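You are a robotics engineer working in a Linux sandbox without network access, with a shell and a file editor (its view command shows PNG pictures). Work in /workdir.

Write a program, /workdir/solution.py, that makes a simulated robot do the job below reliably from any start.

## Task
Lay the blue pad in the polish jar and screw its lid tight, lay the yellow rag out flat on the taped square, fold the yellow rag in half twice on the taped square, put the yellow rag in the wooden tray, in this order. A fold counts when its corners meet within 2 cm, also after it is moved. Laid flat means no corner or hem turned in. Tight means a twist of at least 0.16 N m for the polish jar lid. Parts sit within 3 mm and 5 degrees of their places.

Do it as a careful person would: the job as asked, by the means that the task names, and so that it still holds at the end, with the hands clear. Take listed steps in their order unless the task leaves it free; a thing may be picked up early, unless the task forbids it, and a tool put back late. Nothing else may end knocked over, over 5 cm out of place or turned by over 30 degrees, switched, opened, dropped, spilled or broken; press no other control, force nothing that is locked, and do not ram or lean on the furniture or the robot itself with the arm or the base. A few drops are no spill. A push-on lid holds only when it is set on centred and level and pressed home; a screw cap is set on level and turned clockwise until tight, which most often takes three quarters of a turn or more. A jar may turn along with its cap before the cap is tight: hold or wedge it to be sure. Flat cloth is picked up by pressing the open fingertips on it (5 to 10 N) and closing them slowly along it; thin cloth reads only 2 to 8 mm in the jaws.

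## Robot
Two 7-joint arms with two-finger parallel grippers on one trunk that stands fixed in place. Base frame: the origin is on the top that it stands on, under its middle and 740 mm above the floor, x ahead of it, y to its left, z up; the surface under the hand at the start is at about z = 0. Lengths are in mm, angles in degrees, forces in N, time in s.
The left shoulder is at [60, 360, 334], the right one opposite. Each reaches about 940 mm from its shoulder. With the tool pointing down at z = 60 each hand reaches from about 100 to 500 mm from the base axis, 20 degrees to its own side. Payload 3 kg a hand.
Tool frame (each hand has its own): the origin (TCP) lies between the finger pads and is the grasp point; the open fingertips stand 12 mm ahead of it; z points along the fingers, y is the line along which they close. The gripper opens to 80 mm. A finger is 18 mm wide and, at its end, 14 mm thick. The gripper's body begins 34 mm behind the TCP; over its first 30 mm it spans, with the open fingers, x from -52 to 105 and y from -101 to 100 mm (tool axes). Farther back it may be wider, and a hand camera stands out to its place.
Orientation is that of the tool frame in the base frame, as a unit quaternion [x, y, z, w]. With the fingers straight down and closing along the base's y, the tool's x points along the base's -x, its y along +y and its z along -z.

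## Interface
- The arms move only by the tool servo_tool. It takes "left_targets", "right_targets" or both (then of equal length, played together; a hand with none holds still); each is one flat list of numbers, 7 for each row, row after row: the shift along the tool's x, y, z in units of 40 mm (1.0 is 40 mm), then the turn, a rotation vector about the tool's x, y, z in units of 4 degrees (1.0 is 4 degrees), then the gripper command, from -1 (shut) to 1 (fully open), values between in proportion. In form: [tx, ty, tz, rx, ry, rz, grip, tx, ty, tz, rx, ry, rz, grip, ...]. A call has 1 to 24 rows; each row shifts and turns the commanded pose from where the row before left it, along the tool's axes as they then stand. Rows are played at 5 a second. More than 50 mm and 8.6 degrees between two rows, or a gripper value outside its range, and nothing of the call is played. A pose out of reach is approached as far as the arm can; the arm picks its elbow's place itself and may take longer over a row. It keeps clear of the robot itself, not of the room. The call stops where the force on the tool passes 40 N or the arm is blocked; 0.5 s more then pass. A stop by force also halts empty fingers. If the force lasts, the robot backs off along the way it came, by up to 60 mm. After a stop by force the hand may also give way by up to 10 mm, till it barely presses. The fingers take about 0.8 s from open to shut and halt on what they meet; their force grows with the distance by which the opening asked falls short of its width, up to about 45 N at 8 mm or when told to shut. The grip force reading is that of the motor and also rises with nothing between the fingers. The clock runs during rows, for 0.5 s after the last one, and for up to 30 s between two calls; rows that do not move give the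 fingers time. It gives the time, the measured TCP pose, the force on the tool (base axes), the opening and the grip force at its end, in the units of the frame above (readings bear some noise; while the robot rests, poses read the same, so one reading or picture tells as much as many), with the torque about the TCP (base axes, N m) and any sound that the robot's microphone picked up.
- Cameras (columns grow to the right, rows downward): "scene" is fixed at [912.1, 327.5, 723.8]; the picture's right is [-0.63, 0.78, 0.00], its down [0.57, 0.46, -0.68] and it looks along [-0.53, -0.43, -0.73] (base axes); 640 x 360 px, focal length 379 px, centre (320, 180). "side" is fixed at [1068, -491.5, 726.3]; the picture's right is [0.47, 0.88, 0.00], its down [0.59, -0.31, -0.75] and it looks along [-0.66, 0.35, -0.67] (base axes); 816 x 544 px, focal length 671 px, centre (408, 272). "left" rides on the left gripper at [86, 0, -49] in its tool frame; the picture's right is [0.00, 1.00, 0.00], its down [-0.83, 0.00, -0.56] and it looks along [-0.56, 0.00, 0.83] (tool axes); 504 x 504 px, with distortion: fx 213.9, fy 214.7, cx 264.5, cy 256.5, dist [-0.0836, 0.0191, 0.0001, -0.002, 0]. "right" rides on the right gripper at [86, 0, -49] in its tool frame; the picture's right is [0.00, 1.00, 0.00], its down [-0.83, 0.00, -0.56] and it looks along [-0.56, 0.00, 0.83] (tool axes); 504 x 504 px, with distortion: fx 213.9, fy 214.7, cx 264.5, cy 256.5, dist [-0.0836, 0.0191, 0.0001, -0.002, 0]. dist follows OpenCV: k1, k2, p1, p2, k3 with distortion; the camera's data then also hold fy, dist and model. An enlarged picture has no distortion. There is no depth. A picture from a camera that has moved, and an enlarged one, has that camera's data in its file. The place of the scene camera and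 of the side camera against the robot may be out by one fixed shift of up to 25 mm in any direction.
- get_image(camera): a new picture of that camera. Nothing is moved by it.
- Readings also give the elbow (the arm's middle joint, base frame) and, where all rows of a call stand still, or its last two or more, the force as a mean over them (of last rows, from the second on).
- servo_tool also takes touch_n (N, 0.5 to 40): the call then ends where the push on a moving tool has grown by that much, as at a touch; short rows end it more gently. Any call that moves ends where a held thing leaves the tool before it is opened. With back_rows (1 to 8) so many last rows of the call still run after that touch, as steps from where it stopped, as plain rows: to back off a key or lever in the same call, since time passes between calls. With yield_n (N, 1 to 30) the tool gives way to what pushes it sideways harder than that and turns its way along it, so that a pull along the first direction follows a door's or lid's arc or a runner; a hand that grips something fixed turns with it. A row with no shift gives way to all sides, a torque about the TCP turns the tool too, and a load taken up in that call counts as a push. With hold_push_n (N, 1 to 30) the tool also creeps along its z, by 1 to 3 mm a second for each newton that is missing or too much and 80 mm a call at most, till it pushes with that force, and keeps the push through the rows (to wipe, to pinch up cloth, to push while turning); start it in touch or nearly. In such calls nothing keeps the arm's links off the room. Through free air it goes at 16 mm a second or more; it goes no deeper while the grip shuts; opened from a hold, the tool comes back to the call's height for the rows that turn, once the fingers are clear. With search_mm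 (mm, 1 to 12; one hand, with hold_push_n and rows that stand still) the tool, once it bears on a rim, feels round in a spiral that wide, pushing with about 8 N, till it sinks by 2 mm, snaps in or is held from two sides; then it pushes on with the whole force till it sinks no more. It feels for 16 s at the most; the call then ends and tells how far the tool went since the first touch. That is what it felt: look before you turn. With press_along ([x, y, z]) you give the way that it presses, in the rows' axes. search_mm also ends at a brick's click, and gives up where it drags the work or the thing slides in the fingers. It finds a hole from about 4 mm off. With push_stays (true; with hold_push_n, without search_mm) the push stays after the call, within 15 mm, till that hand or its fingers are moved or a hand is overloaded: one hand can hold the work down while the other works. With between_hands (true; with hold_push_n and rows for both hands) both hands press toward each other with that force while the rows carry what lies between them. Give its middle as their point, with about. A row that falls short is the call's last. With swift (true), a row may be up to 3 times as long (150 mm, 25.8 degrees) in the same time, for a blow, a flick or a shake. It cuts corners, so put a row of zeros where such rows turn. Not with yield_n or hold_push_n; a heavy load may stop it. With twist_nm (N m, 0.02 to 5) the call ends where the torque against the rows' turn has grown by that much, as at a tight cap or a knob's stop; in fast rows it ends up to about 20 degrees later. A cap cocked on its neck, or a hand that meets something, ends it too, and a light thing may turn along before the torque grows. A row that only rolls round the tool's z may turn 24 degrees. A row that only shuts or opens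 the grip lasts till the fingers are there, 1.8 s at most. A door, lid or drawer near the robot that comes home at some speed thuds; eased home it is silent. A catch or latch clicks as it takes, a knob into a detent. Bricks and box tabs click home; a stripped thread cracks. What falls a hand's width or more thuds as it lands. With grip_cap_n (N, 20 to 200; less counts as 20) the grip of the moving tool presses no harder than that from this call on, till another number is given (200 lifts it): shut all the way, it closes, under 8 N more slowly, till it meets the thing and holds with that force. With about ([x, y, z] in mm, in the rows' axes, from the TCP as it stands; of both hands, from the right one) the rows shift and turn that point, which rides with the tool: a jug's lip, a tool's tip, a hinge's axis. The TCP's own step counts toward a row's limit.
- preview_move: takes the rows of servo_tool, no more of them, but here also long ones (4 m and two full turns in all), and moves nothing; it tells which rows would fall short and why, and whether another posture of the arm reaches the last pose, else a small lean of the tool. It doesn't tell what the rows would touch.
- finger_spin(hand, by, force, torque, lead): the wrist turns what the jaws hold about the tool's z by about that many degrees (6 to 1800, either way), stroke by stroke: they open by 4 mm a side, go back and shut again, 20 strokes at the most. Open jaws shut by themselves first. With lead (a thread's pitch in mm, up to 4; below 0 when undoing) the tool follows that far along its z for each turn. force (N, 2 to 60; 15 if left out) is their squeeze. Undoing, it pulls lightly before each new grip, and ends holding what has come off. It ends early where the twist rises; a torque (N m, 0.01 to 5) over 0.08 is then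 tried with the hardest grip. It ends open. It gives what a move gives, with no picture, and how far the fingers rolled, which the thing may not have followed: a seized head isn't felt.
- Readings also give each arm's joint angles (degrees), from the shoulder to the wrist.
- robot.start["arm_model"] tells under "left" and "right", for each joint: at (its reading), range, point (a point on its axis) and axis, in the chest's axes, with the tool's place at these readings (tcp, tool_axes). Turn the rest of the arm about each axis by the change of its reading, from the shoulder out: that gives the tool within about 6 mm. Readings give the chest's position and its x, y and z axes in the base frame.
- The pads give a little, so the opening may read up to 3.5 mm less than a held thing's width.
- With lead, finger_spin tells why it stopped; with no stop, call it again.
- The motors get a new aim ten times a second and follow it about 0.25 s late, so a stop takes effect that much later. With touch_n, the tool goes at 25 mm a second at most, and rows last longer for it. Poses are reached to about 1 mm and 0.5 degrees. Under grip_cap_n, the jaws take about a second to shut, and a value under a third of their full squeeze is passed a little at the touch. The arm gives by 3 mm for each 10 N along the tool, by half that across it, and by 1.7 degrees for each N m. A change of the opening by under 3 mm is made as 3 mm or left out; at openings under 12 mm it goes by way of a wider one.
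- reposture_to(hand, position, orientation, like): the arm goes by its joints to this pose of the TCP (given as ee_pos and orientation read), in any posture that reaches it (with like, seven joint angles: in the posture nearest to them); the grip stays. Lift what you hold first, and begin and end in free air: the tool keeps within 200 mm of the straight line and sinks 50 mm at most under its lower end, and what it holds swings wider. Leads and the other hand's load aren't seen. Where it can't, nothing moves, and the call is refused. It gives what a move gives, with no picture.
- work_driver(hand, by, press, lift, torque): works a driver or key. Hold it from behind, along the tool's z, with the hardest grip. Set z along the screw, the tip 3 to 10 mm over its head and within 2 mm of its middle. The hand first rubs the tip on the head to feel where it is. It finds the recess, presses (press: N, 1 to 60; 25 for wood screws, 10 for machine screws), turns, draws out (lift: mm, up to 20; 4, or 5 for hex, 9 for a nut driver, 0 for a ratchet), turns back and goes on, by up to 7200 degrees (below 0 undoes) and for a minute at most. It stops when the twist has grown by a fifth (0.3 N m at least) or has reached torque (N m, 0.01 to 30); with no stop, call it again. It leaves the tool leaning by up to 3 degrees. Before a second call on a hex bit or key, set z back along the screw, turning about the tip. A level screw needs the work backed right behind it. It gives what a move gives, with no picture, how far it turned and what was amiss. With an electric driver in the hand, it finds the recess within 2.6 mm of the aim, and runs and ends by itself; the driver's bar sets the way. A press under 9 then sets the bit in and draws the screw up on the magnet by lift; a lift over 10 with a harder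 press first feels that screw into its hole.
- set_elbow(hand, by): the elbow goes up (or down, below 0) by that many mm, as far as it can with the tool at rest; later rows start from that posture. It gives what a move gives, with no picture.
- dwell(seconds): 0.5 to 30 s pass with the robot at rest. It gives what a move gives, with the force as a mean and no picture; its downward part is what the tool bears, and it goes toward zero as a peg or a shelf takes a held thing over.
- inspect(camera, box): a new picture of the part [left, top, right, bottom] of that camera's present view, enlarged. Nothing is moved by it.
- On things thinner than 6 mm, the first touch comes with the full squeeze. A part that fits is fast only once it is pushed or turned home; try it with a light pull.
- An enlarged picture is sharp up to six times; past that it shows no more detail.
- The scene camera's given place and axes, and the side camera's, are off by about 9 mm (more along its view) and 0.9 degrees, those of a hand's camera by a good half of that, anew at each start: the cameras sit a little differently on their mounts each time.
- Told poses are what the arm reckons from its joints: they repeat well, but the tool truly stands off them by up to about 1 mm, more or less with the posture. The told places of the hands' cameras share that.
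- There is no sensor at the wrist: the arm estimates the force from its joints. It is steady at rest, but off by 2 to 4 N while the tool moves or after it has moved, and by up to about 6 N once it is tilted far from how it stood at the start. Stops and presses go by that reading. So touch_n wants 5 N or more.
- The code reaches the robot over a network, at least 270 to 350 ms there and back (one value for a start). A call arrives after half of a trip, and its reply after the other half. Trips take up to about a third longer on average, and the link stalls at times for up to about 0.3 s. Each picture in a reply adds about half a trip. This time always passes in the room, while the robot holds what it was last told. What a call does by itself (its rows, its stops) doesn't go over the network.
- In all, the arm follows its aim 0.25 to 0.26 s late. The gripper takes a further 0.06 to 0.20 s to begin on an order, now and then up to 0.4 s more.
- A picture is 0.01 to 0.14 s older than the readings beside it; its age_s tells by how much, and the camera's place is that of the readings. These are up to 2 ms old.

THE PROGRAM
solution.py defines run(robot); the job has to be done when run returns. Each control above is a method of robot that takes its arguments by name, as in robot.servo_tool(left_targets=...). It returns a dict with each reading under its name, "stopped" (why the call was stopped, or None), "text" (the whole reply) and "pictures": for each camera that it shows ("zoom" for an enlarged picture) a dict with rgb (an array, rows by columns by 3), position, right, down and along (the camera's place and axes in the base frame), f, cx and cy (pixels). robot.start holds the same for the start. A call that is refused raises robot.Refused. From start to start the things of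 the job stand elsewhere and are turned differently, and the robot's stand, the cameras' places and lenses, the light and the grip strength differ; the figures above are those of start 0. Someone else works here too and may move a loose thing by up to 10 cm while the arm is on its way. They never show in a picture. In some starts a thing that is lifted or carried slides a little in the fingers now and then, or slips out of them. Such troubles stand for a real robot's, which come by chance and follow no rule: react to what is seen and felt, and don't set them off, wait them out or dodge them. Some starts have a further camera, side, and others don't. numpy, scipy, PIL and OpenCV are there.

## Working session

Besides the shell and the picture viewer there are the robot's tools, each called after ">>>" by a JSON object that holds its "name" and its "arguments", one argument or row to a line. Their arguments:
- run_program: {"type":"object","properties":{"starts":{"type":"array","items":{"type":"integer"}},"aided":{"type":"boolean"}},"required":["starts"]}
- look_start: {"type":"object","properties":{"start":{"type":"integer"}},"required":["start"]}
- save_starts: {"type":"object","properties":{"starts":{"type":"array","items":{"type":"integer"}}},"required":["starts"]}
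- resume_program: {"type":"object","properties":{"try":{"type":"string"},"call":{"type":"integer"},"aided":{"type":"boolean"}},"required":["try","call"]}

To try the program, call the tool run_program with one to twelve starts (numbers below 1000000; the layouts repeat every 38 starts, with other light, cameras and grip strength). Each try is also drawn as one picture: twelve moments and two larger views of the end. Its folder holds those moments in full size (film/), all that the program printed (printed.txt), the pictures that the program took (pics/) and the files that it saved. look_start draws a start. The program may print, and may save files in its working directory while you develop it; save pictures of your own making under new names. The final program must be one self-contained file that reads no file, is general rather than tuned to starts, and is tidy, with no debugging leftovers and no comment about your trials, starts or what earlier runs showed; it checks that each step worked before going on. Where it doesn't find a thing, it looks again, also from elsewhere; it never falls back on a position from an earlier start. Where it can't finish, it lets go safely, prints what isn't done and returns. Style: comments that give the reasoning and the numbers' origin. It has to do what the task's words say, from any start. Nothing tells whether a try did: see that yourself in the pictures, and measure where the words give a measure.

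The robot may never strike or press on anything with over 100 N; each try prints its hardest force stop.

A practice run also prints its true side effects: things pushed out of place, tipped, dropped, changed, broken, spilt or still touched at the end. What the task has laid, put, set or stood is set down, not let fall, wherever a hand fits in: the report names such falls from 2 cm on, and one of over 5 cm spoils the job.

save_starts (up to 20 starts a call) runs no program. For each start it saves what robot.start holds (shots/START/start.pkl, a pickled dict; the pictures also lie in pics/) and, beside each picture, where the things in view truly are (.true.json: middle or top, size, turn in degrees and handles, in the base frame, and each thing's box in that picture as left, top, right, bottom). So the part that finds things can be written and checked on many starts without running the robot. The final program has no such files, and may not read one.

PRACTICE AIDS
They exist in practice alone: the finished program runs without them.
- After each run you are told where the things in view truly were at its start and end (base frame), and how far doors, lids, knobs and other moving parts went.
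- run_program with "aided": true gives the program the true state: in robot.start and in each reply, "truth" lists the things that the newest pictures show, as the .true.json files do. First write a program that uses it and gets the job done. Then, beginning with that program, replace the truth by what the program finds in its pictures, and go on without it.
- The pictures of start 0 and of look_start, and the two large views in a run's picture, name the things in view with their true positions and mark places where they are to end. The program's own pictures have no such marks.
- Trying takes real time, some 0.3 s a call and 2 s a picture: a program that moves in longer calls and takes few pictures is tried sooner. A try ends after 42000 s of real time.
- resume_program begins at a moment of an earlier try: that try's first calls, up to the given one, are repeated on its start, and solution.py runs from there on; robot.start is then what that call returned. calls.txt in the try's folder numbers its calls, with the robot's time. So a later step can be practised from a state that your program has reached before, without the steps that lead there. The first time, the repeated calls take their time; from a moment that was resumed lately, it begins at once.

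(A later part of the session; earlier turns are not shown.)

```bash
cd /workdir && cat src/head.py src/const.py src/geo.py src/view.py src/tape.py src/rig.py
```

```text
import itertools
import re
from collections import namedtuple

import cv2
import numpy as np
from scipy import ndimage
from scipy.optimize import least_squares
from scipy.spatial.transform import Rotation as Rot

# Sizes in mm, measured in pictures of the things.
RAG_SIDES = (376, 332)
TRAY_SIDE, TRAY_RIM, TRAY_FLOOR = 240, 40, 6
BOARD_TOP = 12
TIPS = 12  # the fingertips' lead on the TCP


class Unfinished(Exception):
    """A step has failed for good; the text says why."""


HANDS = ("left", "right")
UP = np.array([0.0, 0.0, 1.0])


def heading(degrees):
    """Unit vectors on the table for these angles from the x axis."""
    radians = np.radians(degrees)
    return np.stack([np.cos(radians), np.sin(radians)], -1)


def bearing(vector):
    return float(np.degrees(np.arctan2(vector[1], vector[0])))


def wrap(degrees, middle=0.0):
    return (degrees - middle + 180) % 360 - 180 + middle


def length(vector):
    return float(np.linalg.norm(vector))


def unit(vector):
    return np.asarray(vector, float) / max(length(vector), 1e-9)


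def at(xy, z):
    return np.array([xy[0], xy[1], z], float)


def turn(axis, degrees):
    return Rot.from_rotvec(unit(axis) * degrees, degrees=True).as_matrix()


def halfway(a, b):
    return a @ Rot.from_rotvec(Rot.from_matrix(a.T @ b).as_rotvec() / 2).as_matrix()


def down(yaw, pitch=0.0):
    """The tool pointing down, with its camera on the side opposite to `yaw` and the jaws
    closing across it. A pitch above 0 tips the fingers toward the camera's side."""
    return turn(UP, yaw) @ turn((0, 1, 0), pitch) @ np.diag([-1.0, 1.0, -1.0])


def across(vector):
    """The vector turned a quarter turn to the left."""
    return np.array([-vector[1], vector[0]])


class Box:
    """A rectangle on the top: its middle, its half sizes and its yaw."""

    def __init__(self, middle, half, yaw):
        self.middle, self.half, self.yaw = np.asarray(middle, float), np.asarray(half, float), yaw

    def inset(self, points):
        """How far points lie inside it; below 0 they lie outside."""
        local = (np.asarray(points)[..., :2] - self.middle) @ heading([self.yaw, self.yaw + 90]).T
        return (self.half - np.abs(local)).min(axis=-1)


class Frame:
    """A frame on the bench top, given by its place and yaw in the base frame."""

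    def __init__(self, origin=(0, 0), yaw=0.0):
        self.origin, self.yaw = at(origin, 0), yaw

    def axes(self, axes):
        return turn(UP, -self.yaw) @ np.asarray(axes, float)

    def point(self, point):
        return self.axes(np.asarray(point, float) - self.origin)


class View:
    """One picture with its camera. `mount` (3 angles in degrees, 3 shifts in mm, in
    the camera's axes) corrects the told pose for the way the camera really sits."""

    def __init__(self, picture, mount=None, frame=Frame()):
        self.rgb = np.asarray(picture["rgb"], np.float32)
        self.told_axes = frame.axes(np.column_stack([picture[k] for k in ("right", "down", "along")]))
        self.told_pos = frame.point(picture["position"])
        self.focal = np.array([picture["f"], picture.get("fy", picture["f"])], float)
        self.centre = np.array([picture["cx"], picture["cy"]], float)
        self.dist = np.array(picture.get("dist", np.zeros(5)), float)
        self.remount(np.zeros(6) if mount is None else mount)

    def remount(self, mount):
        self.axes = self.told_axes @ Rot.from_rotvec(mount[:3], degrees=True).as_matrix()
        self.pos = self.told_pos + self.told_axes @ mount[3:]

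    def project(self, points):
        local = (np.asarray(points, float) - self.pos) @ self.axes
        depth = np.maximum(local[..., 2], 1e-3)
        x, y = local[..., 0] / depth, local[..., 1] / depth
        k1, k2, p1, p2, k3 = self.dist
        r2 = np.minimum(x * x + y * y, 6.0)  # the lens model holds only inside the picture
        k = 1 + k1 * r2 + k2 * r2 ** 2 + k3 * r2 ** 3
        bent = np.stack([x * k + 2 * p1 * x * y + p2 * (r2 + 2 * x * x),
                         y * k + p1 * (r2 + 2 * y * y) + 2 * p2 * x * y], -1)
        return np.clip(bent * self.focal + self.centre, -1e4, 1e4)

    def flat_pixels(self, pixels):
        """Pixels as directions [x, y, 1] in the camera's axes."""
        bent = ((np.asarray(pixels, float) - self.centre) / self.focal).reshape(-1, 1, 2)
        flat = cv2.undistortPointsIter(bent, np.eye(3), self.dist, None, None,
                                       (cv2.TERM_CRITERIA_COUNT, 30, 0)).reshape(-1, 2)
        return np.column_stack([flat, np.ones(len(flat))])

    def on_plane(self, flat, z=0.0):
        rays = flat @ self.axes.T
        return self.pos + rays * ((z - self.pos[2]) / rays[:, 2:])

    def sample(self, points, image=None):
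        """Colours at points of the room (rows x columns x 3); 0 outside the picture."""
        pixels = self.project(points).astype(np.float32)
        return cv2.remap(self.rgb if image is None else image, pixels[..., 0], pixels[..., 1],
                         cv2.INTER_LINEAR)

    def plan(self, grid, z=0.0, image=None):
        """The picture as seen from straight above, on a Grid at height z."""
        return self.sample(grid.points(z), image)


class Grid:
    """A raster on the table: rows run along x, columns along y."""

    def __init__(self, centre, half, step=1.0):
        self.step = step
        self.origin = np.asarray(centre, float)[:2] - half
        self.shape = tuple(np.broadcast_to(np.round(2 * np.asarray(half) / step), 2).astype(int))

    def points(self, z=0.0):
        cells = np.stack(np.indices(self.shape), -1)
        return np.concatenate([self.place(cells), np.full(self.shape + (1,), z)], -1)

    def place(self, cells):
        return self.origin + np.asarray(cells, float) * self.step

    def cell(self, xy):
        return (np.asarray(xy, float)[..., :2] - self.origin) / self.step
def table_colour(view):
    """The mean colour of the grey top in this picture: the camera's white balance."""
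    colours = view.plan(Grid((480, -100), (200, 350), 5)).reshape(-1, 3)
    grey = np.ptp(colours, axis=1) < 0.3 * colours.max(axis=1)
    colour = np.median(colours[grey], axis=0) if grey.sum() > 50 else np.ones(3)
    return colour / colour.mean()


def blueness(colours):
    """Of white-balanced colours: the top reads 0, tape and pad 0.2, rag and wood -0.3."""
    return (colours[..., 2] - colours[..., 0]) / (colours.sum(-1) + 15)


class Square:
    """The taped square: four strips, each a line normal . p = offset on the top."""

    def __init__(self, angles, offsets):
        self.angles, self.offsets = np.array(angles, float), np.array(offsets, float)

    @property
    def normals(self):
        return heading(self.angles)

    @property
    def corners(self):
        n, d = self.normals, self.offsets
        return np.array([np.linalg.solve(n[[i - 1, i]], d[[i - 1, i]]) for i in range(4)])

    @property
    def centre(self):
        return self.corners.mean(axis=0)

    @property
    def yaw(self):
        return float(np.mean(self.angles - [0, 90, 180, 270]))


def find_square(views):
    """A first fit: the turn at which the blue on the top falls into two pairs of lines."""
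    grid = Grid((450, -150), (330, 450), 3)
    blue = sum((blueness(v.plan(grid)) > 0.1).astype(int) for v in views)
    points = grid.place(np.argwhere(blue >= 2))
    if len(points) < 500:
        return None
    best = (0, None)
    for yaw in np.arange(-45, 45, 1.0):
        score, lines = 0, []
        for normal in heading([yaw, yaw + 90]):
            counts = np.bincount((points @ normal + 1500).astype(int), minlength=3000)
            counts = ndimage.gaussian_filter1d(counts.astype(float), 6)
            first = counts.argmax()
            score += counts[first]
            counts[max(first - 150, 0):first + 150] = 0
            score += counts.max()
            lines.append(sorted([first - 1500, counts.argmax() - 1500]))
        if score > best[0]:
            (x0, x1), (y0, y1) = lines
            best = (score, Square(yaw + np.array([0, 90, 180, 270]), [x1, y1, -x0, -y0]))
    return best[1]


def tape_marks(view, square):
    """Where the middle of each strip shows in a picture: (directions, strip numbers)."""
    across = np.arange(-30, 30.1, 1.0)
    corners, marks, strips = square.corners, [], []
    for i, normal in enumerate(square.normals):
        along = np.linspace(corners[i], corners[(i + 1) % 4], 40)[4:-4]
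        points = along[:, None] + across[None, :, None] * normal
        colours = view.sample(np.dstack([points, np.zeros(points.shape[:2])]))
        for row, colour in zip(points, colours):
            blue = blueness(colour)
            on = np.flatnonzero(blue > blue.max() / 2)
            if blue.max() < 0.13 or not 13 <= len(on) <= 26 or np.ptp(on) >= len(on):
                continue
            a, b = on[0], on[-1]
            if a < 6 or b > len(across) - 7:
                continue
            # Bare top must show on both sides, or a finger or the rag shifts the middle.
            beside = colour[[a - 6, b + 6]]
            bright = beside.sum(-1)
            if np.abs(blueness(beside)).max() > 0.05 or bright.min() < 0.8 * bright.max():
                continue
            weight = np.clip(blue[a - 5:b + 6] / blue.max() - 0.2, 0, 0.6)
            marks.append([*(weight @ row[a - 5:b + 6] / weight.sum()), 0.0])
            strips.append(i)
    if not marks:
        return np.zeros((0, 3)), np.zeros(0, int)
    return view.flat_pixels(view.project(marks)), np.array(strips)


def calibrate(views, square):
    """Fits both hand cameras' mounts and the square, so that every picture shows the
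    tape in the same place. `views` maps a hand to its pictures."""
    mounts = np.zeros((2, 6))
    spread = np.array([0.5, 0.5, 0.5, 5.0, 5.0, 10.0])  # about the stated error of a mount
    for _ in range(2):
        seen = [(k, v, *tape_marks(v, square)) for k, hand in enumerate(HANDS) for v in views[hand]]

        def misfit(x):
            lines, errors = Square(x[12:16], x[16:20]), []
            for k, view, flat, strips in seen:
                view.remount(x[6 * k:6 * k + 6])
                spots = view.on_plane(flat)
                off = (spots[:, :2] * lines.normals[strips]).sum(-1) - lines.offsets[strips]
                errors.append(off * 350 / np.linalg.norm(spots - view.pos, axis=1))
            return np.concatenate(errors + [(x[:12].reshape(2, 6) / spread).ravel() * 0.5])

        fit = least_squares(misfit, np.r_[mounts.ravel(), square.angles, square.offsets],
                            loss="soft_l1", f_scale=0.7)
        mounts, square = fit.x[:12].reshape(2, 6), Square(fit.x[12:16], fit.x[16:20])
        errors = misfit(fit.x)[:-12]
    return dict(zip(HANDS, mounts)), square, errors
# Joint 7 gives each hand about 330 degrees of yaw over the bench; these are the middles.
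YAW_MIDDLE = {"left": -100.0, "right": 52.0}
# Distances from the shoulder at which the elbow is folded right in, and nearly straight.
NEAREST, FARTHEST = 270, 790


class Rig:
    """The two arms, moved by goals in the base frame. A goal is (position, axes, opening);
    what is None or left out stays. Rows count from the pose last asked for, not from the
    measured one, so that pose is tracked here."""

    def __init__(self, robot):
        self.robot, self.now, self.frame = robot, robot.start, Frame()
        self.opening = {hand: self.width(hand) for hand in HANDS}
        self.aim = {}
        self.sync()

    def work_in(self, frame):
        """From now on, poses count in this frame instead of the base frame."""
        self.frame = frame
        self.aim = {hand: (frame.point(pos), frame.axes(axes)) for hand, (pos, axes) in self.aim.items()}

    def pos(self, hand):
        return self.frame.point(self.now[hand + "_ee_pos"])

    def axes(self, hand):
        return self.frame.axes(Rot.from_quat(self.now[hand + "_orientation"]).as_matrix())

    def reaches(self, hand, xy):
        """Whether the hand gets down to the top here while it points straight down."""
        shoulder = self.frame.point([60, 360 if hand == "left" else -360, 0])
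        return NEAREST < length(xy - shoulder[:2]) < FARTHEST

    def width(self, hand):
        return float(self.now[hand + "_width"])

    def force(self, hand):
        return self.frame.axes(self.now[hand + "_force"])

    def sync(self, hands=HANDS):
        for hand in hands:
            self.aim[hand] = (self.pos(hand), self.axes(hand))

    @staticmethod
    def split(hand, axes):
        """An orientation as a yaw within the hand's range and a lean (rotation vector)."""
        yaw = wrap(bearing((axes[1, 1], -axes[0, 1])), YAW_MIDDLE[hand])
        return yaw, Rot.from_matrix(down(yaw).T @ axes).as_rotvec(degrees=True)

    def yaw(self, hand):
        return self.split(hand, self.aim[hand][1])[0]

    def play(self, paths, **options):
        """Plays poses (position, axes, opening), one a row. False if cut short."""
        first = 0
        while first < len(next(iter(paths.values()))):
            targets = {}
            for hand, path in paths.items():
                rows = []
                for pos, axes, opening in path[first:first + 24]:
                    last_pos, last_axes = self.aim[hand]
                    rows += [*(last_axes.T @ (pos - last_pos) / 40),
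                             *(Rot.from_matrix(last_axes.T @ axes).as_rotvec(degrees=True) / 4),
                             np.clip(opening / 40 - 1, -1, 1)]
                    self.aim[hand], self.opening[hand] = (pos, axes), opening
                targets[hand + "_targets"] = np.round(rows, 6).tolist()
            self.now = self.robot.servo_tool(**targets, **options)
            stop = self.now["stopped"] or ""
            if not stop and "out of reach" not in self.now["text"]:
                first += 24
                continue
            self.sync(paths)
            row = re.search(r"row (\d+)", stop)
            if row:
                first += int(row.group(1)) - 1
                self.opening.update({hand: path[first][2] for hand, path in paths.items()})
            if not row or "left the tool" not in stop:
                return False
            # Cloth that shifts in the jaws also sets this stop off, so the move is finished
            # (by a half step, as the arm lags) and the caller checks what is still held.
            paths = {hand: [((self.aim[hand][0] + path[first][0]) / 2,
                             halfway(self.aim[hand][1], path[first][1]), path[first][2])] + path[first:]
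                     for hand, path in paths.items()}
            first = 0
        return True

    def follow(self, legs, **options):
        """Straight legs in one go. A leg maps hands to goals, and may give "step" (mm a
        row) and "rest" (rows of standing still at its end)."""
        hands = [hand for hand in HANDS if any(hand in leg for leg in legs)]
        last = {hand: (*self.aim[hand], self.opening[hand]) for hand in hands}
        paths = {hand: [] for hand in hands}
        for leg in legs:
            count, ends = 1, {}
            for hand in hands:
                goal = (*leg.get(hand, ()), None, None, None)
                pos, axes, opening = (old if new is None else new for old, new in zip(last[hand], goal))
                a, b = (np.r_[p, np.hstack(self.split(hand, r))] for p, r in (last[hand][:2], (pos, axes)))
                ends[hand] = (a, b, opening)
                # A row may be 50 mm and 8.6 degrees long.
                count = max(count, int(np.ceil(length(b[:3] - a[:3]) / leg.get("step", 45) - 1e-6)),
                            int(np.ceil(length(b[3:] - a[3:]) / 7.5)))
            for hand, (a, b, opening) in ends.items():
                for share in np.minimum(np.arange(1, count + leg.get("rest", 0) + 1) / count, 1):
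                    x = a + (b - a) * share
                    axes = down(x[3]) @ Rot.from_rotvec(x[4:], degrees=True).as_matrix()
                    paths[hand].append((x[:3], axes, opening))
                last[hand] = paths[hand][-1]
        return self.play(paths, **options)

    def move(self, **leg):
        return self.follow([leg])

    def travel(self, **goals):
        """A move of empty hands through free air. An arm that has wound itself into a posture
        from which it can't go on is first taken back to the one in which it began."""
        if self.move(**goals):
            return True
        for hand in goals:
            self.unwind(hand)
        return self.move(**goals)

    def unwind(self, hand):
        start = self.robot.start
        self.move(**{hand: (at(self.pos(hand), max(self.pos(hand)[2], 250)),)})
        try:
            self.now = self.robot.reposture_to(hand=hand, position=list(start[hand + "_ee_pos"]),
                                               orientation=list(start[hand + "_orientation"]),
                                               like=list(start[hand + "_joint angles"]))
        except self.robot.Refused as why:
            print("    refused", str(why)[:150])  #dev
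            pass  # the other arm is in the way; the caller sees whether the next move works
        self.sync([hand])

    def lower(self, hand, z):
        """Goes down to z, or till the hand or its load touches something."""
        return self.follow([{hand: (at(self.aim[hand][0], z),), "step": 2.5}], touch_n=8)

    def release(self, hand, opening):
        """Takes the push off (the arm gives 0.3 mm a newton) and opens gently."""
        self.sync([hand])
        eased = self.pos(hand) + UP * 0.3 * max(self.force(hand)[2], 0)
        self.follow([{hand: (eased,), "rest": 1}, {hand: (None, None, self.width(hand) + 4)},
                     {hand: (None, None, opening), "rest": 1}])
        self.sync([hand])

    def clear(self):
        """Sets down whatever is still held, and lifts both hands away."""
        for hand in HANDS:
            if self.opening[hand] < 30 and self.width(hand) > 1:
                self.lower(hand, 20)
                self.release(hand, min(self.width(hand) + 20, 80))
        self.move(**{hand: (at(self.pos(hand), max(self.pos(hand)[2], 250)),) for hand in HANDS})

    def roll(self, hand, by, step=22.0, **options):
        """Turns a hand about its own axis, clockwise from above. Such rows may be 24 degrees."""
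        pos, axes = self.aim[hand]
        count = int(np.ceil(abs(by) / step - 0.01))
        return self.play({hand: [(pos, axes @ turn(UP, by * (i + 1) / count), self.opening[hand])
                                 for i in range(count)]}, **options)
```

```bash
cd /workdir && cat src/eyes.py src/round.py src/polish.py
```

```text
class Eyes:
    """The hand cameras. They sit up to 2 cm off their told places, so they are first fitted
    on the tape; the fixed cameras are too far off and too often hidden to be of use."""

    # Poses (position, yaw, pitch) that show the tape from different sides and heights.
    SURVEY = ({"left": ((520, 100, 300), -20, 25), "right": ((470, -200, 300), 0, 25)},
              {"left": ((460, 60, 220), -90, 10), "right": ((480, -220, 220), 80, 10)},
              {"left": ((450, 70, 300), -160, 20), "right": ((430, -260, 300), 150, 20)})

    def __init__(self, rig):
        self.rig = rig
        views = {hand: [View(rig.robot.start["pictures"][hand])] for hand in HANDS}
        self.white = {hand: np.ones(3, np.float32) for hand in HANDS}
        for shift in ((0, 0, 0), (-30, -80, 60), (30, 80, 60)):
            for poses in self.SURVEY:
                rig.travel(**{hand: (np.add(p, shift, dtype=float), down(yaw, pitch), 80)
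                              for hand, (p, yaw, pitch) in poses.items()})
                for hand in HANDS:
                    views[hand].append(View(rig.robot.get_image(camera=hand)["pictures"][hand]))
                    views[hand][-1].rgb /= self.white[hand]
            for hand in HANDS:
                tint = np.median([table_colour(view) for view in views[hand]], axis=0).astype(np.float32)
                self.white[hand] *= tint
                for view in views[hand]:
                    view.rgb /= tint
            square = find_square(views["left"] + views["right"])
            if square:
                self.mounts, square, errors = calibrate(views, square)
                # A good fit has some 700 marks on the tape, half of them within 0.2 mm.
                if len(errors) > 250 and np.median(np.abs(errors)) < 0.6:
                    break
        else:
            raise Unfinished("the taped square can't be found")
        self.lenses = {hand: views[hand][-1] for hand in HANDS}
        for hand, lens in self.lenses.items():  # from here on in the tool's frame
            lens.pos, lens.axes = (lens.pos - rig.pos(hand)) @ rig.axes(hand), rig.axes(hand).T @ lens.axes
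        rig.work_in(Frame(square.centre, square.yaw))

    def view(self, hand, box=None):
        if box is None:
            reply = self.rig.robot.get_image(camera=hand)
            picture = reply["pictures"][hand]
        else:
            reply = self.rig.robot.inspect(camera=hand, box=[int(x) for x in box])
            picture = reply["pictures"]["zoom"]
        self.reply = reply  #dev
        view = View(picture, self.mounts[hand], self.rig.frame)
        view.rgb /= self.white[hand]
        return view

    def close_view(self, hand, point, half):
        """An enlarged picture of what lies within `half` of a point."""
        lens, local = self.lenses[hand], (point - self.rig.pos(hand)) @ self.rig.axes(hand)
        pixel, reach = lens.project(local), half * lens.focal[0] / length(local - lens.pos)
        return self.view(hand, np.clip([*(pixel - reach), *(pixel + reach)], 0, 503))


def warmth(colours):
    """1 for the jar's brown, its label and its wax; 0 for the top and the board."""
    return np.clip((-blueness(colours) - 0.04) / 0.08, 0, 1)


def greenness(colours):
    red, green, blue = np.moveaxis(colours, -1, 0)
    return (green - np.maximum(red, blue)) / (red + green + blue + 15)


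def darkness(colours):
    """1 for the lid's black. The board in shadow is as dark, but green."""
    red, green, blue = np.moveaxis(colours, -1, 0)
    total = colours.sum(-1) + 15
    dark = np.clip(np.log(0.75 * np.percentile(total, 70) / total) / 0.5, 0, 1) * (total > 15)
    return dark * np.clip(1.5 - (np.abs(green - red) + np.abs(green - blue)) / total / 0.08, 0, 1)


def padness(colours):
    return np.clip((blueness(colours) - 0.05) / 0.12, 0, 1)


# A round thing: its radius and height, how to tell its colour, the band (radii) in which that
# colour shows from above, and the circles that show as edges. A circle is (radius, height,
# side); it shows on the camera's side (1), on the far side (-1) or all round (0).
Kind = namedtuple("Kind", "name radius height colour band circles")
JAR = Kind("jar", 26, 51, warmth, (0, 24),
           ((19.5, 51, 0), (22.3, 49.5, -1), (26, 32.5, 1), (26, 5.5, 1), (26, 0.5, 1)))
LID = Kind("lid", 27, 14, darkness, (0, 25), ((26.5, 12.7, -1), (25, 14, 1), (26.5, 0, 1)))
PAD = Kind("pad", 17, 16, padness, (0, 16), ((16.7, 14.5, -1), (15.3, 16, 1), (16.7, 0.5, 1)))


def spots(view, kind, grid, z):
    """Likely places of a thing in a picture from above, best first."""
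    like = kind.colour(view.plan(grid, z)).astype(np.float32)
    reach = int((kind.radius + 14) / grid.step)
    radii = np.hypot(*np.indices((2 * reach + 1,) * 2) - reach) * grid.step
    inside = (radii >= kind.band[0]) & (radii <= kind.band[1])
    outside = (radii > kind.radius + 5) & (radii < kind.radius + 13)
    score = cv2.filter2D(like, -1, (inside / inside.sum() - outside / outside.sum()).astype(np.float32))
    score = np.pad(cv2.GaussianBlur(score, (0, 0), 2)[reach:-reach, reach:-reach], reach)
    peaks = np.argwhere((score == ndimage.maximum_filter(score, 2 * reach)) & (score > 0.3))
    return [at(grid.place(p), z) for p in sorted(peaks, key=lambda p: -score[tuple(p)])]


def find_board(view, grid):
    """What shows of the green board (230 by 80 mm) as a Box, or None."""
    green = cv2.GaussianBlur(greenness(view.plan(grid, BOARD_TOP)), (0, 0), 1.5) > 0.012
    labels, count = ndimage.label(ndimage.binary_opening(green, iterations=3))
    if not count:
        return None
    cells = np.argwhere(labels == 1 + np.bincount(labels.ravel())[1:].argmax())
    middle, size, yaw = cv2.minAreaRect(grid.place(cells).astype(np.float32))
    return Box(middle, np.array(size) / 2, yaw) if 120 < max(size) < 260 else None


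def share(view, colour, centre, radii):
    """How much of a level ring between two radii shows this colour."""
    points = Grid(centre, radii[1]).points(centre[2])
    off = np.linalg.norm(points - centre, axis=-1)
    return float(colour(view.sample(points))[(off >= radii[0]) & (off <= radii[1])].mean())


class Edges:
    """Colour edges of a picture at several blurs, as a tensor that gives their strength
    across any direction. The logarithm makes them the same in light and in shadow."""

    BLURS = (12, 6, 3, 1.5)

    def __init__(self, view):
        self.view, self.tensors = view, {}
        log = np.log(view.rgb + 12)
        log += 1.5 * (log - log.mean(axis=-1, keepdims=True))  # shadows have no hue edge
        for blur in self.BLURS:
            soft = cv2.GaussianBlur(log, (0, 0), blur) * blur
            y, x = np.gradient(soft, axis=(0, 1))
            self.tensors[blur] = np.dstack([(x * x).sum(-1), (x * y).sum(-1), (y * y).sum(-1)])

    def support(self, kind, poses, blur=BLURS[-1]):
        """For each pose (middle of the top, lean in x and y), how well its circles lie on
        edges, from 0 to 1."""
        axis = np.column_stack([poses[:, 3:], np.ones(len(poses))])
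        axis /= np.linalg.norm(axis, axis=1, keepdims=True)
        side = np.cross(axis, self.view.pos - poses[:, :3])
        side /= np.linalg.norm(side, axis=1, keepdims=True)
        toward = np.cross(side, axis)
        strengths = []
        for radius, height, part in kind.circles:
            ring = heading(np.linspace(*{1: (-72, 72, 20), -1: (80, 280, 28), 0: (0, 351, 40)}[part]))
            pixels = self.view.project((poses[:, :3] - (kind.height - height) * axis)[:, None] + radius * (
                ring[:, :1] * toward[:, None] + ring[:, 1:] * side[:, None])).astype(np.float32)
            x, y = np.moveaxis(np.gradient(pixels, axis=1), -1, 0)
            xx, xy, yy = np.moveaxis(cv2.remap(self.tensors[blur], pixels[..., 0], pixels[..., 1],
                                               cv2.INTER_LINEAR), -1, 0)
            energy = np.maximum(xx * y * y - 2 * xy * x * y + yy * x * x, 0)
            strengths.append(np.sqrt(energy / (x * x + y * y + 1e-6)))
        strengths = np.concatenate(strengths, axis=1)
        return (strengths / (strengths + 0.1)).mean(axis=1)


class Thing:
    """Where a round thing is, fitted to the edges in one or more pictures by a random
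    search that narrows as the blur is taken off."""

    def __init__(self, kind, views, top):
        edges = [Edges(view) for view in views]
        random = np.random.default_rng(0)
        found = []
        for leaning in (0.05, 0.3):  # once as if it stood level, once as if it leant on something
            mean, covariance = np.r_[top, 0, 0], np.diag(np.square([4, 4, 6, leaning, leaning]))
            for blur in np.repeat(Edges.BLURS, 5):
                poses = random.multivariate_normal(mean, covariance, 600)
                best = poses[np.argsort(-sum(e.support(kind, poses, blur) for e in edges))[:50]]
                covariance = 0.25 * covariance + (best - mean).T @ (best - mean) / len(best)
                mean = best.mean(axis=0)
            found.append(([float(e.support(kind, mean[None])[0]) for e in edges], mean))
        fits, self.pose = max(found, key=lambda f: sum(f[0]))
        self.kind, self.views, self.fit = kind, views, min(fits)
        self.top, self.axis = self.pose[:3], unit([*self.pose[3:], 1])
        self.tilt = float(np.degrees(np.arccos(self.axis[2])))


class Polish:
    """The pad, the jar and its lid: the left hand's work, in the frame of the taped square."""

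    # Camera places and yaws for a look from above; the first shows the bench's left part.
    LOOKOUTS = (((20, 320), 0), ((-70, 380), -50), ((20, 140), 20), ((60, 330), -150))
    # How far under a thing's top the fingertips go, the opening asked for, and the least opening
    # that shows a hold. The pad is soft: 10 mm of squeeze holds it with about 6 N.
    GRIPS = {JAR: (27, 0, 47), LID: (11, 0, 47), PAD: (8, 24, 24.6)}
    FOUND = 0.26  # a thing's edges support its fit by 0.3 to 0.75, the bare bench by 0.2 at most
    START_YAW = 55  # a clockwise stroke begins at this end of the wrist's range

    def __init__(self, rig, eyes):
        self.rig, self.eyes = rig, eyes
        self.places = {JAR: [], PAD: [], LID: []}
        self.board = Box(self.LOOKOUTS[0][0], 0, 0)

    def do(self):
        """Looks at the jar and does what it needs next, so that whatever failed is done again."""
        for _ in range(10):
            jar = self.find(JAR)
            # A jar on the board's edge would tip under the lid, one by the tape be hit later.
            if jar.tilt > 6 or jar.top[1] < 255:
                if self.take(jar):
                    self.set_down(JAR)
            elif not self.has_pad(jar):
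                self.lay_pad(jar)
            elif self.close(jar):
                return
        raise Unfinished("the pad or the lid would not stay in place")

    def overlook(self, xy, yaw):
        axes, grid = down(yaw, 18), Grid(xy, 270, 1.5)
        self.rig.travel(left=(at(xy, 350) - axes @ self.eyes.lenses["left"].pos, axes))
        view = self.eyes.view("left")
        keep(self, "over", [view])  #dev
        for kind in self.places:
            # Half of the board's height serves for a thing on it as for one beside it.
            self.places[kind] = [place for place in spots(view, kind, grid, BOARD_TOP / 2 + kind.height)
                                 if self.rig.reaches("left", place[:2])]
        self.board = find_board(view, grid) or self.board

    def examine(self, kind, top):
        """Fits a thing to pictures from all round it, in which the camera's errors cancel."""
        rig = self.rig
        yaws = sorted(self.START_YAW - 90 * np.arange(4), reverse=rig.yaw("left") > -80)
        rig.travel(left=(at(top, max(top[2] + 72, 105)), down(rig.yaw("left"))))
        views = []
        for yaw in yaws:
            rig.roll("left", rig.yaw("left") - yaw)
            views.append(self.eyes.close_view("left", top - UP * kind.height / 2, 55))
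        thing = Thing(kind, views, top)
        keep(self, kind.name, views, thing, top)  #dev
        return thing if thing.fit > self.FOUND and thing.tilt < 40 else None

    def find(self, kind):
        """Tries where the thing was last seen, then looks over the bench from several places."""
        for lookout in (None, *self.LOOKOUTS):
            if lookout:
                self.overlook(*lookout)
            for place in self.places[kind][:2 if lookout else 1]:
                thing = self.examine(kind, place)
                if thing:
                    self.places[kind] = [thing.top]
                    return thing
        raise Unfinished("the %s can't be found" % kind.name)

    def still_there(self, thing):
        """A last look, since someone may have moved it; a shift of 3 mm halves the support."""
        view = self.eyes.close_view("left", thing.top - UP * thing.kind.height / 2, 55)
        support = Edges(view).support(thing.kind, thing.pose[None])[0]
        print("   last look %s %.2f of %.2f" % (thing.kind.name, support, thing.fit))  #dev
        return support > 0.7 * thing.fit

    @staticmethod
    def has_pad(jar):
        """Blue fills the mouth from every side, and none shows over the rim."""
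        mouth = jar.top - 2 * UP
        return all(share(view, padness, mouth, (0, 12)) > 0.7 and share(view, padness, mouth, (22, 28)) < 0.1
                   for view in jar.views)

    def holds(self, kind):
        return self.GRIPS[kind][2] < self.rig.width("left") < 2 * kind.radius + 4

    def grip_axes(self, thing, tcp, opening):
        """Axes for a grip along the thing's axis, at the yaw that best keeps the fingers and the
        gripper's body off what lies around."""
        lean = turn(np.cross(UP, thing.axis), thing.tilt)
        ground = Grid(tcp, 130, 4).points().reshape(-1, 3)
        ground[self.board.inset(ground) > -2, 2] = BOARD_TOP
        around = np.concatenate([ground] + [Grid(places[0], kind.radius, 3).points(places[0][2]).reshape(-1, 3)
                                            for kind, places in self.places.items()
                                            if places and kind is not thing.kind])

        def cost(yaw):
            x, y, z = ((around - tcp) @ lean @ down(yaw)).T
            fingers = (np.abs(x) < 13) & (np.abs(np.abs(y) - opening / 2 - 8) < 13) & (z < TIPS + 1)
            body = (x > -55) & (x < 108) & (np.abs(y) < 103) & (z < -31)
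            # On a leaning thing the camera goes to the high side and the jaws lie level.
            askew = thing.tilt * abs(wrap(yaw - bearing(thing.axis)))
            return 50 * fingers.sum() + 10 * body.sum() + askew / 10 + abs(yaw - self.rig.yaw("left")) / 5

        return lean @ down(min(np.arange(-250, 51, 5), key=cost))

    def take(self, thing):
        """Picks a thing up and holds it level. False, with empty jaws, if that fails."""
        rig = self.rig
        depth, squeeze, _ = self.GRIPS[thing.kind]
        opening = 2 * thing.kind.radius + 18
        tcp = thing.top + thing.axis * (TIPS - depth)
        axes, above = self.grip_axes(thing, tcp, opening), tcp + 50 * thing.axis
        if not (rig.follow([dict(left=(at(above, rig.aim["left"][0][2]), axes, opening)), dict(left=(above,))])
                and self.still_there(thing)):
            return False
        if (rig.move(left=(tcp + (depth + 8) * thing.axis,), step=20)
                and rig.follow([dict(left=(tcp,), step=5)], touch_n=10)):
            rig.move(left=(None, None, squeeze))
        state(self, "gripped", False)  #dev
        gripped = self.holds(thing.kind)
        if not gripped:
            rig.move(left=(None, None, opening))
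        rig.follow([dict(left=(tcp + 15 * thing.axis,), step=8), dict(left=(at(tcp, 105), down(rig.yaw("left"))))])
        return gripped and self.holds(thing.kind)

    def set_down(self, kind):
        """Stands what the hand holds on the nearest free part of the board."""
        rig = self.rig
        places = Grid(self.board.middle, 120, 4).points().reshape(-1, 3)
        room = np.minimum(self.board.inset(places) - 30, places[:, 1] - 280)
        for other, seen_at in self.places.items():
            if seen_at and other is not kind:
                room = np.minimum(room, np.linalg.norm((places - seen_at[0])[:, :2], axis=1) - 70)
        way = np.linalg.norm((places - rig.pos("left"))[:, :2], axis=1)
        place = places[np.argmin(way - 20 * np.minimum(room, 0))]
        grip = kind.height - self.GRIPS[kind][0] + TIPS
        rig.follow([dict(left=(at(place, rig.aim["left"][0][2]),)),
                    dict(left=(at(place, BOARD_TOP + grip + 8),), step=20)])
        rig.lower("left", grip - 4)
        rig.release("left", 2 * kind.radius + 18)
        rig.move(left=(at(place, 120),), step=25)
        self.places[kind] = [at(place, BOARD_TOP + kind.height)]

    def carry(self, kind, jar):
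        """Brings a thing over the jar. Returns the jar as it stands then, or None."""
        rig = self.rig
        if not self.take(self.find(kind)):
            return None
        above = jar.top + 72 * UP
        rig.follow([dict(left=(at(rig.pos("left"), above[2]),)), dict(left=(above,))])
        rig.roll("left", rig.yaw("left") - self.START_YAW)
        if not self.still_there(jar):
            jar = self.find(JAR)
            rig.move(left=(jar.top + 72 * UP,))
            rig.roll("left", rig.yaw("left") - self.START_YAW)
        if not self.holds(kind):
            return None
        return jar if jar.tilt <= 6 else self.set_down(kind)

    def lay_pad(self, jar):
        """The fingers don't fit into the mouth, so they stop 2 mm over the rim, with the pad's
        lower part in it and a few mm left to sink."""
        rig = self.rig
        jar = self.carry(PAD, jar)
        if jar:
            rig.move(left=(jar.top + 26 * UP,), step=25)
            rig.follow([dict(left=(jar.top + (TIPS + 2) * UP,), step=4)], touch_n=10)
            rig.follow([dict(left=(None, None, 42), rest=2), dict(left=(jar.top + 72 * UP,), step=20)])
            state(self, "laid")  #dev
            self.places[PAD] = [jar.top]

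    def close(self, jar):
        """Sets the lid on and screws it down. Its top stands 13 mm over the jar's where it rests
        on the rim, 8 mm on the start of the thread and 2.5 mm when it is home."""
        rig = self.rig
        jar = self.carry(LID, jar)
        if not jar:
            return False
        rig.follow([dict(left=(jar.top + 24 * UP,), step=25), dict(left=(jar.top + 17 * UP,), step=4),
                    dict(left=(jar.top + 10.5 * UP,), step=1.5, rest=3)])
        state(self, "set on %.1f" % (rig.pos("left")[2] - jar.top[2]))  #dev
        if rig.pos("left")[2] > jar.top[2] + 12:
            rig.play({"left": [(*rig.aim["left"], 0)] * 3}, hold_push_n=10, search_mm=4)
            rig.sync(["left"])
            state(self, "searched")  #dev
        place = rig.pos("left")
        for attempt in range(3):
            place = self.screw(place, jar.top[2], regrip=attempt > 0)
            self.places[JAR], self.places[LID] = [at(place, jar.top[2])], [at(place, jar.top[2] + 5)]
            lid = self.examine(LID, self.places[LID][0])
            if not lid or any(share(view, padness, lid.top, (0, 20)) > 0.1 for view in lid.views):
                return False
            height, place = lid.top[2] - jar.top[2], lid.top
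            print("  LID height %.1f tilt %.1f" % (height, lid.tilt))  #dev
            if height < 4.2 and lid.tilt < 5:
                return True
            if height > 10 or lid.tilt > 7:
                break
        if self.take(lid):
            self.set_down(LID)
        return False

    def screw(self, place, jar_top, regrip):
        """The thread takes 450 degrees. No second hand fits beside this one to hold the jar, so the
        jar is wedged between lid and board: under 30 N it turns along only at about 0.28 N m."""
        rig = self.rig
        for degrees, push in ((305, 20), (305, 20), (130, 30)):
            if regrip:
                rig.roll("left", rig.yaw("left") - self.START_YAW)
                rig.follow([dict(left=(at(place, max(place[2], jar_top + 4.5)), down(self.START_YAW), 66),
                                 step=15, rest=1), dict(left=(None, None, 0))])
            if not self.holds(LID):
                break
            rig.roll("left", degrees, 13, hold_push_n=push, twist_nm=0.45)
            state(self, "stroke")  #dev
            rig.release("left", 66)
            place, regrip = rig.pos("left"), True
        rig.release("left", 66)
        rig.move(left=(at(place, jar_top + 75),), step=20)
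        return place
```

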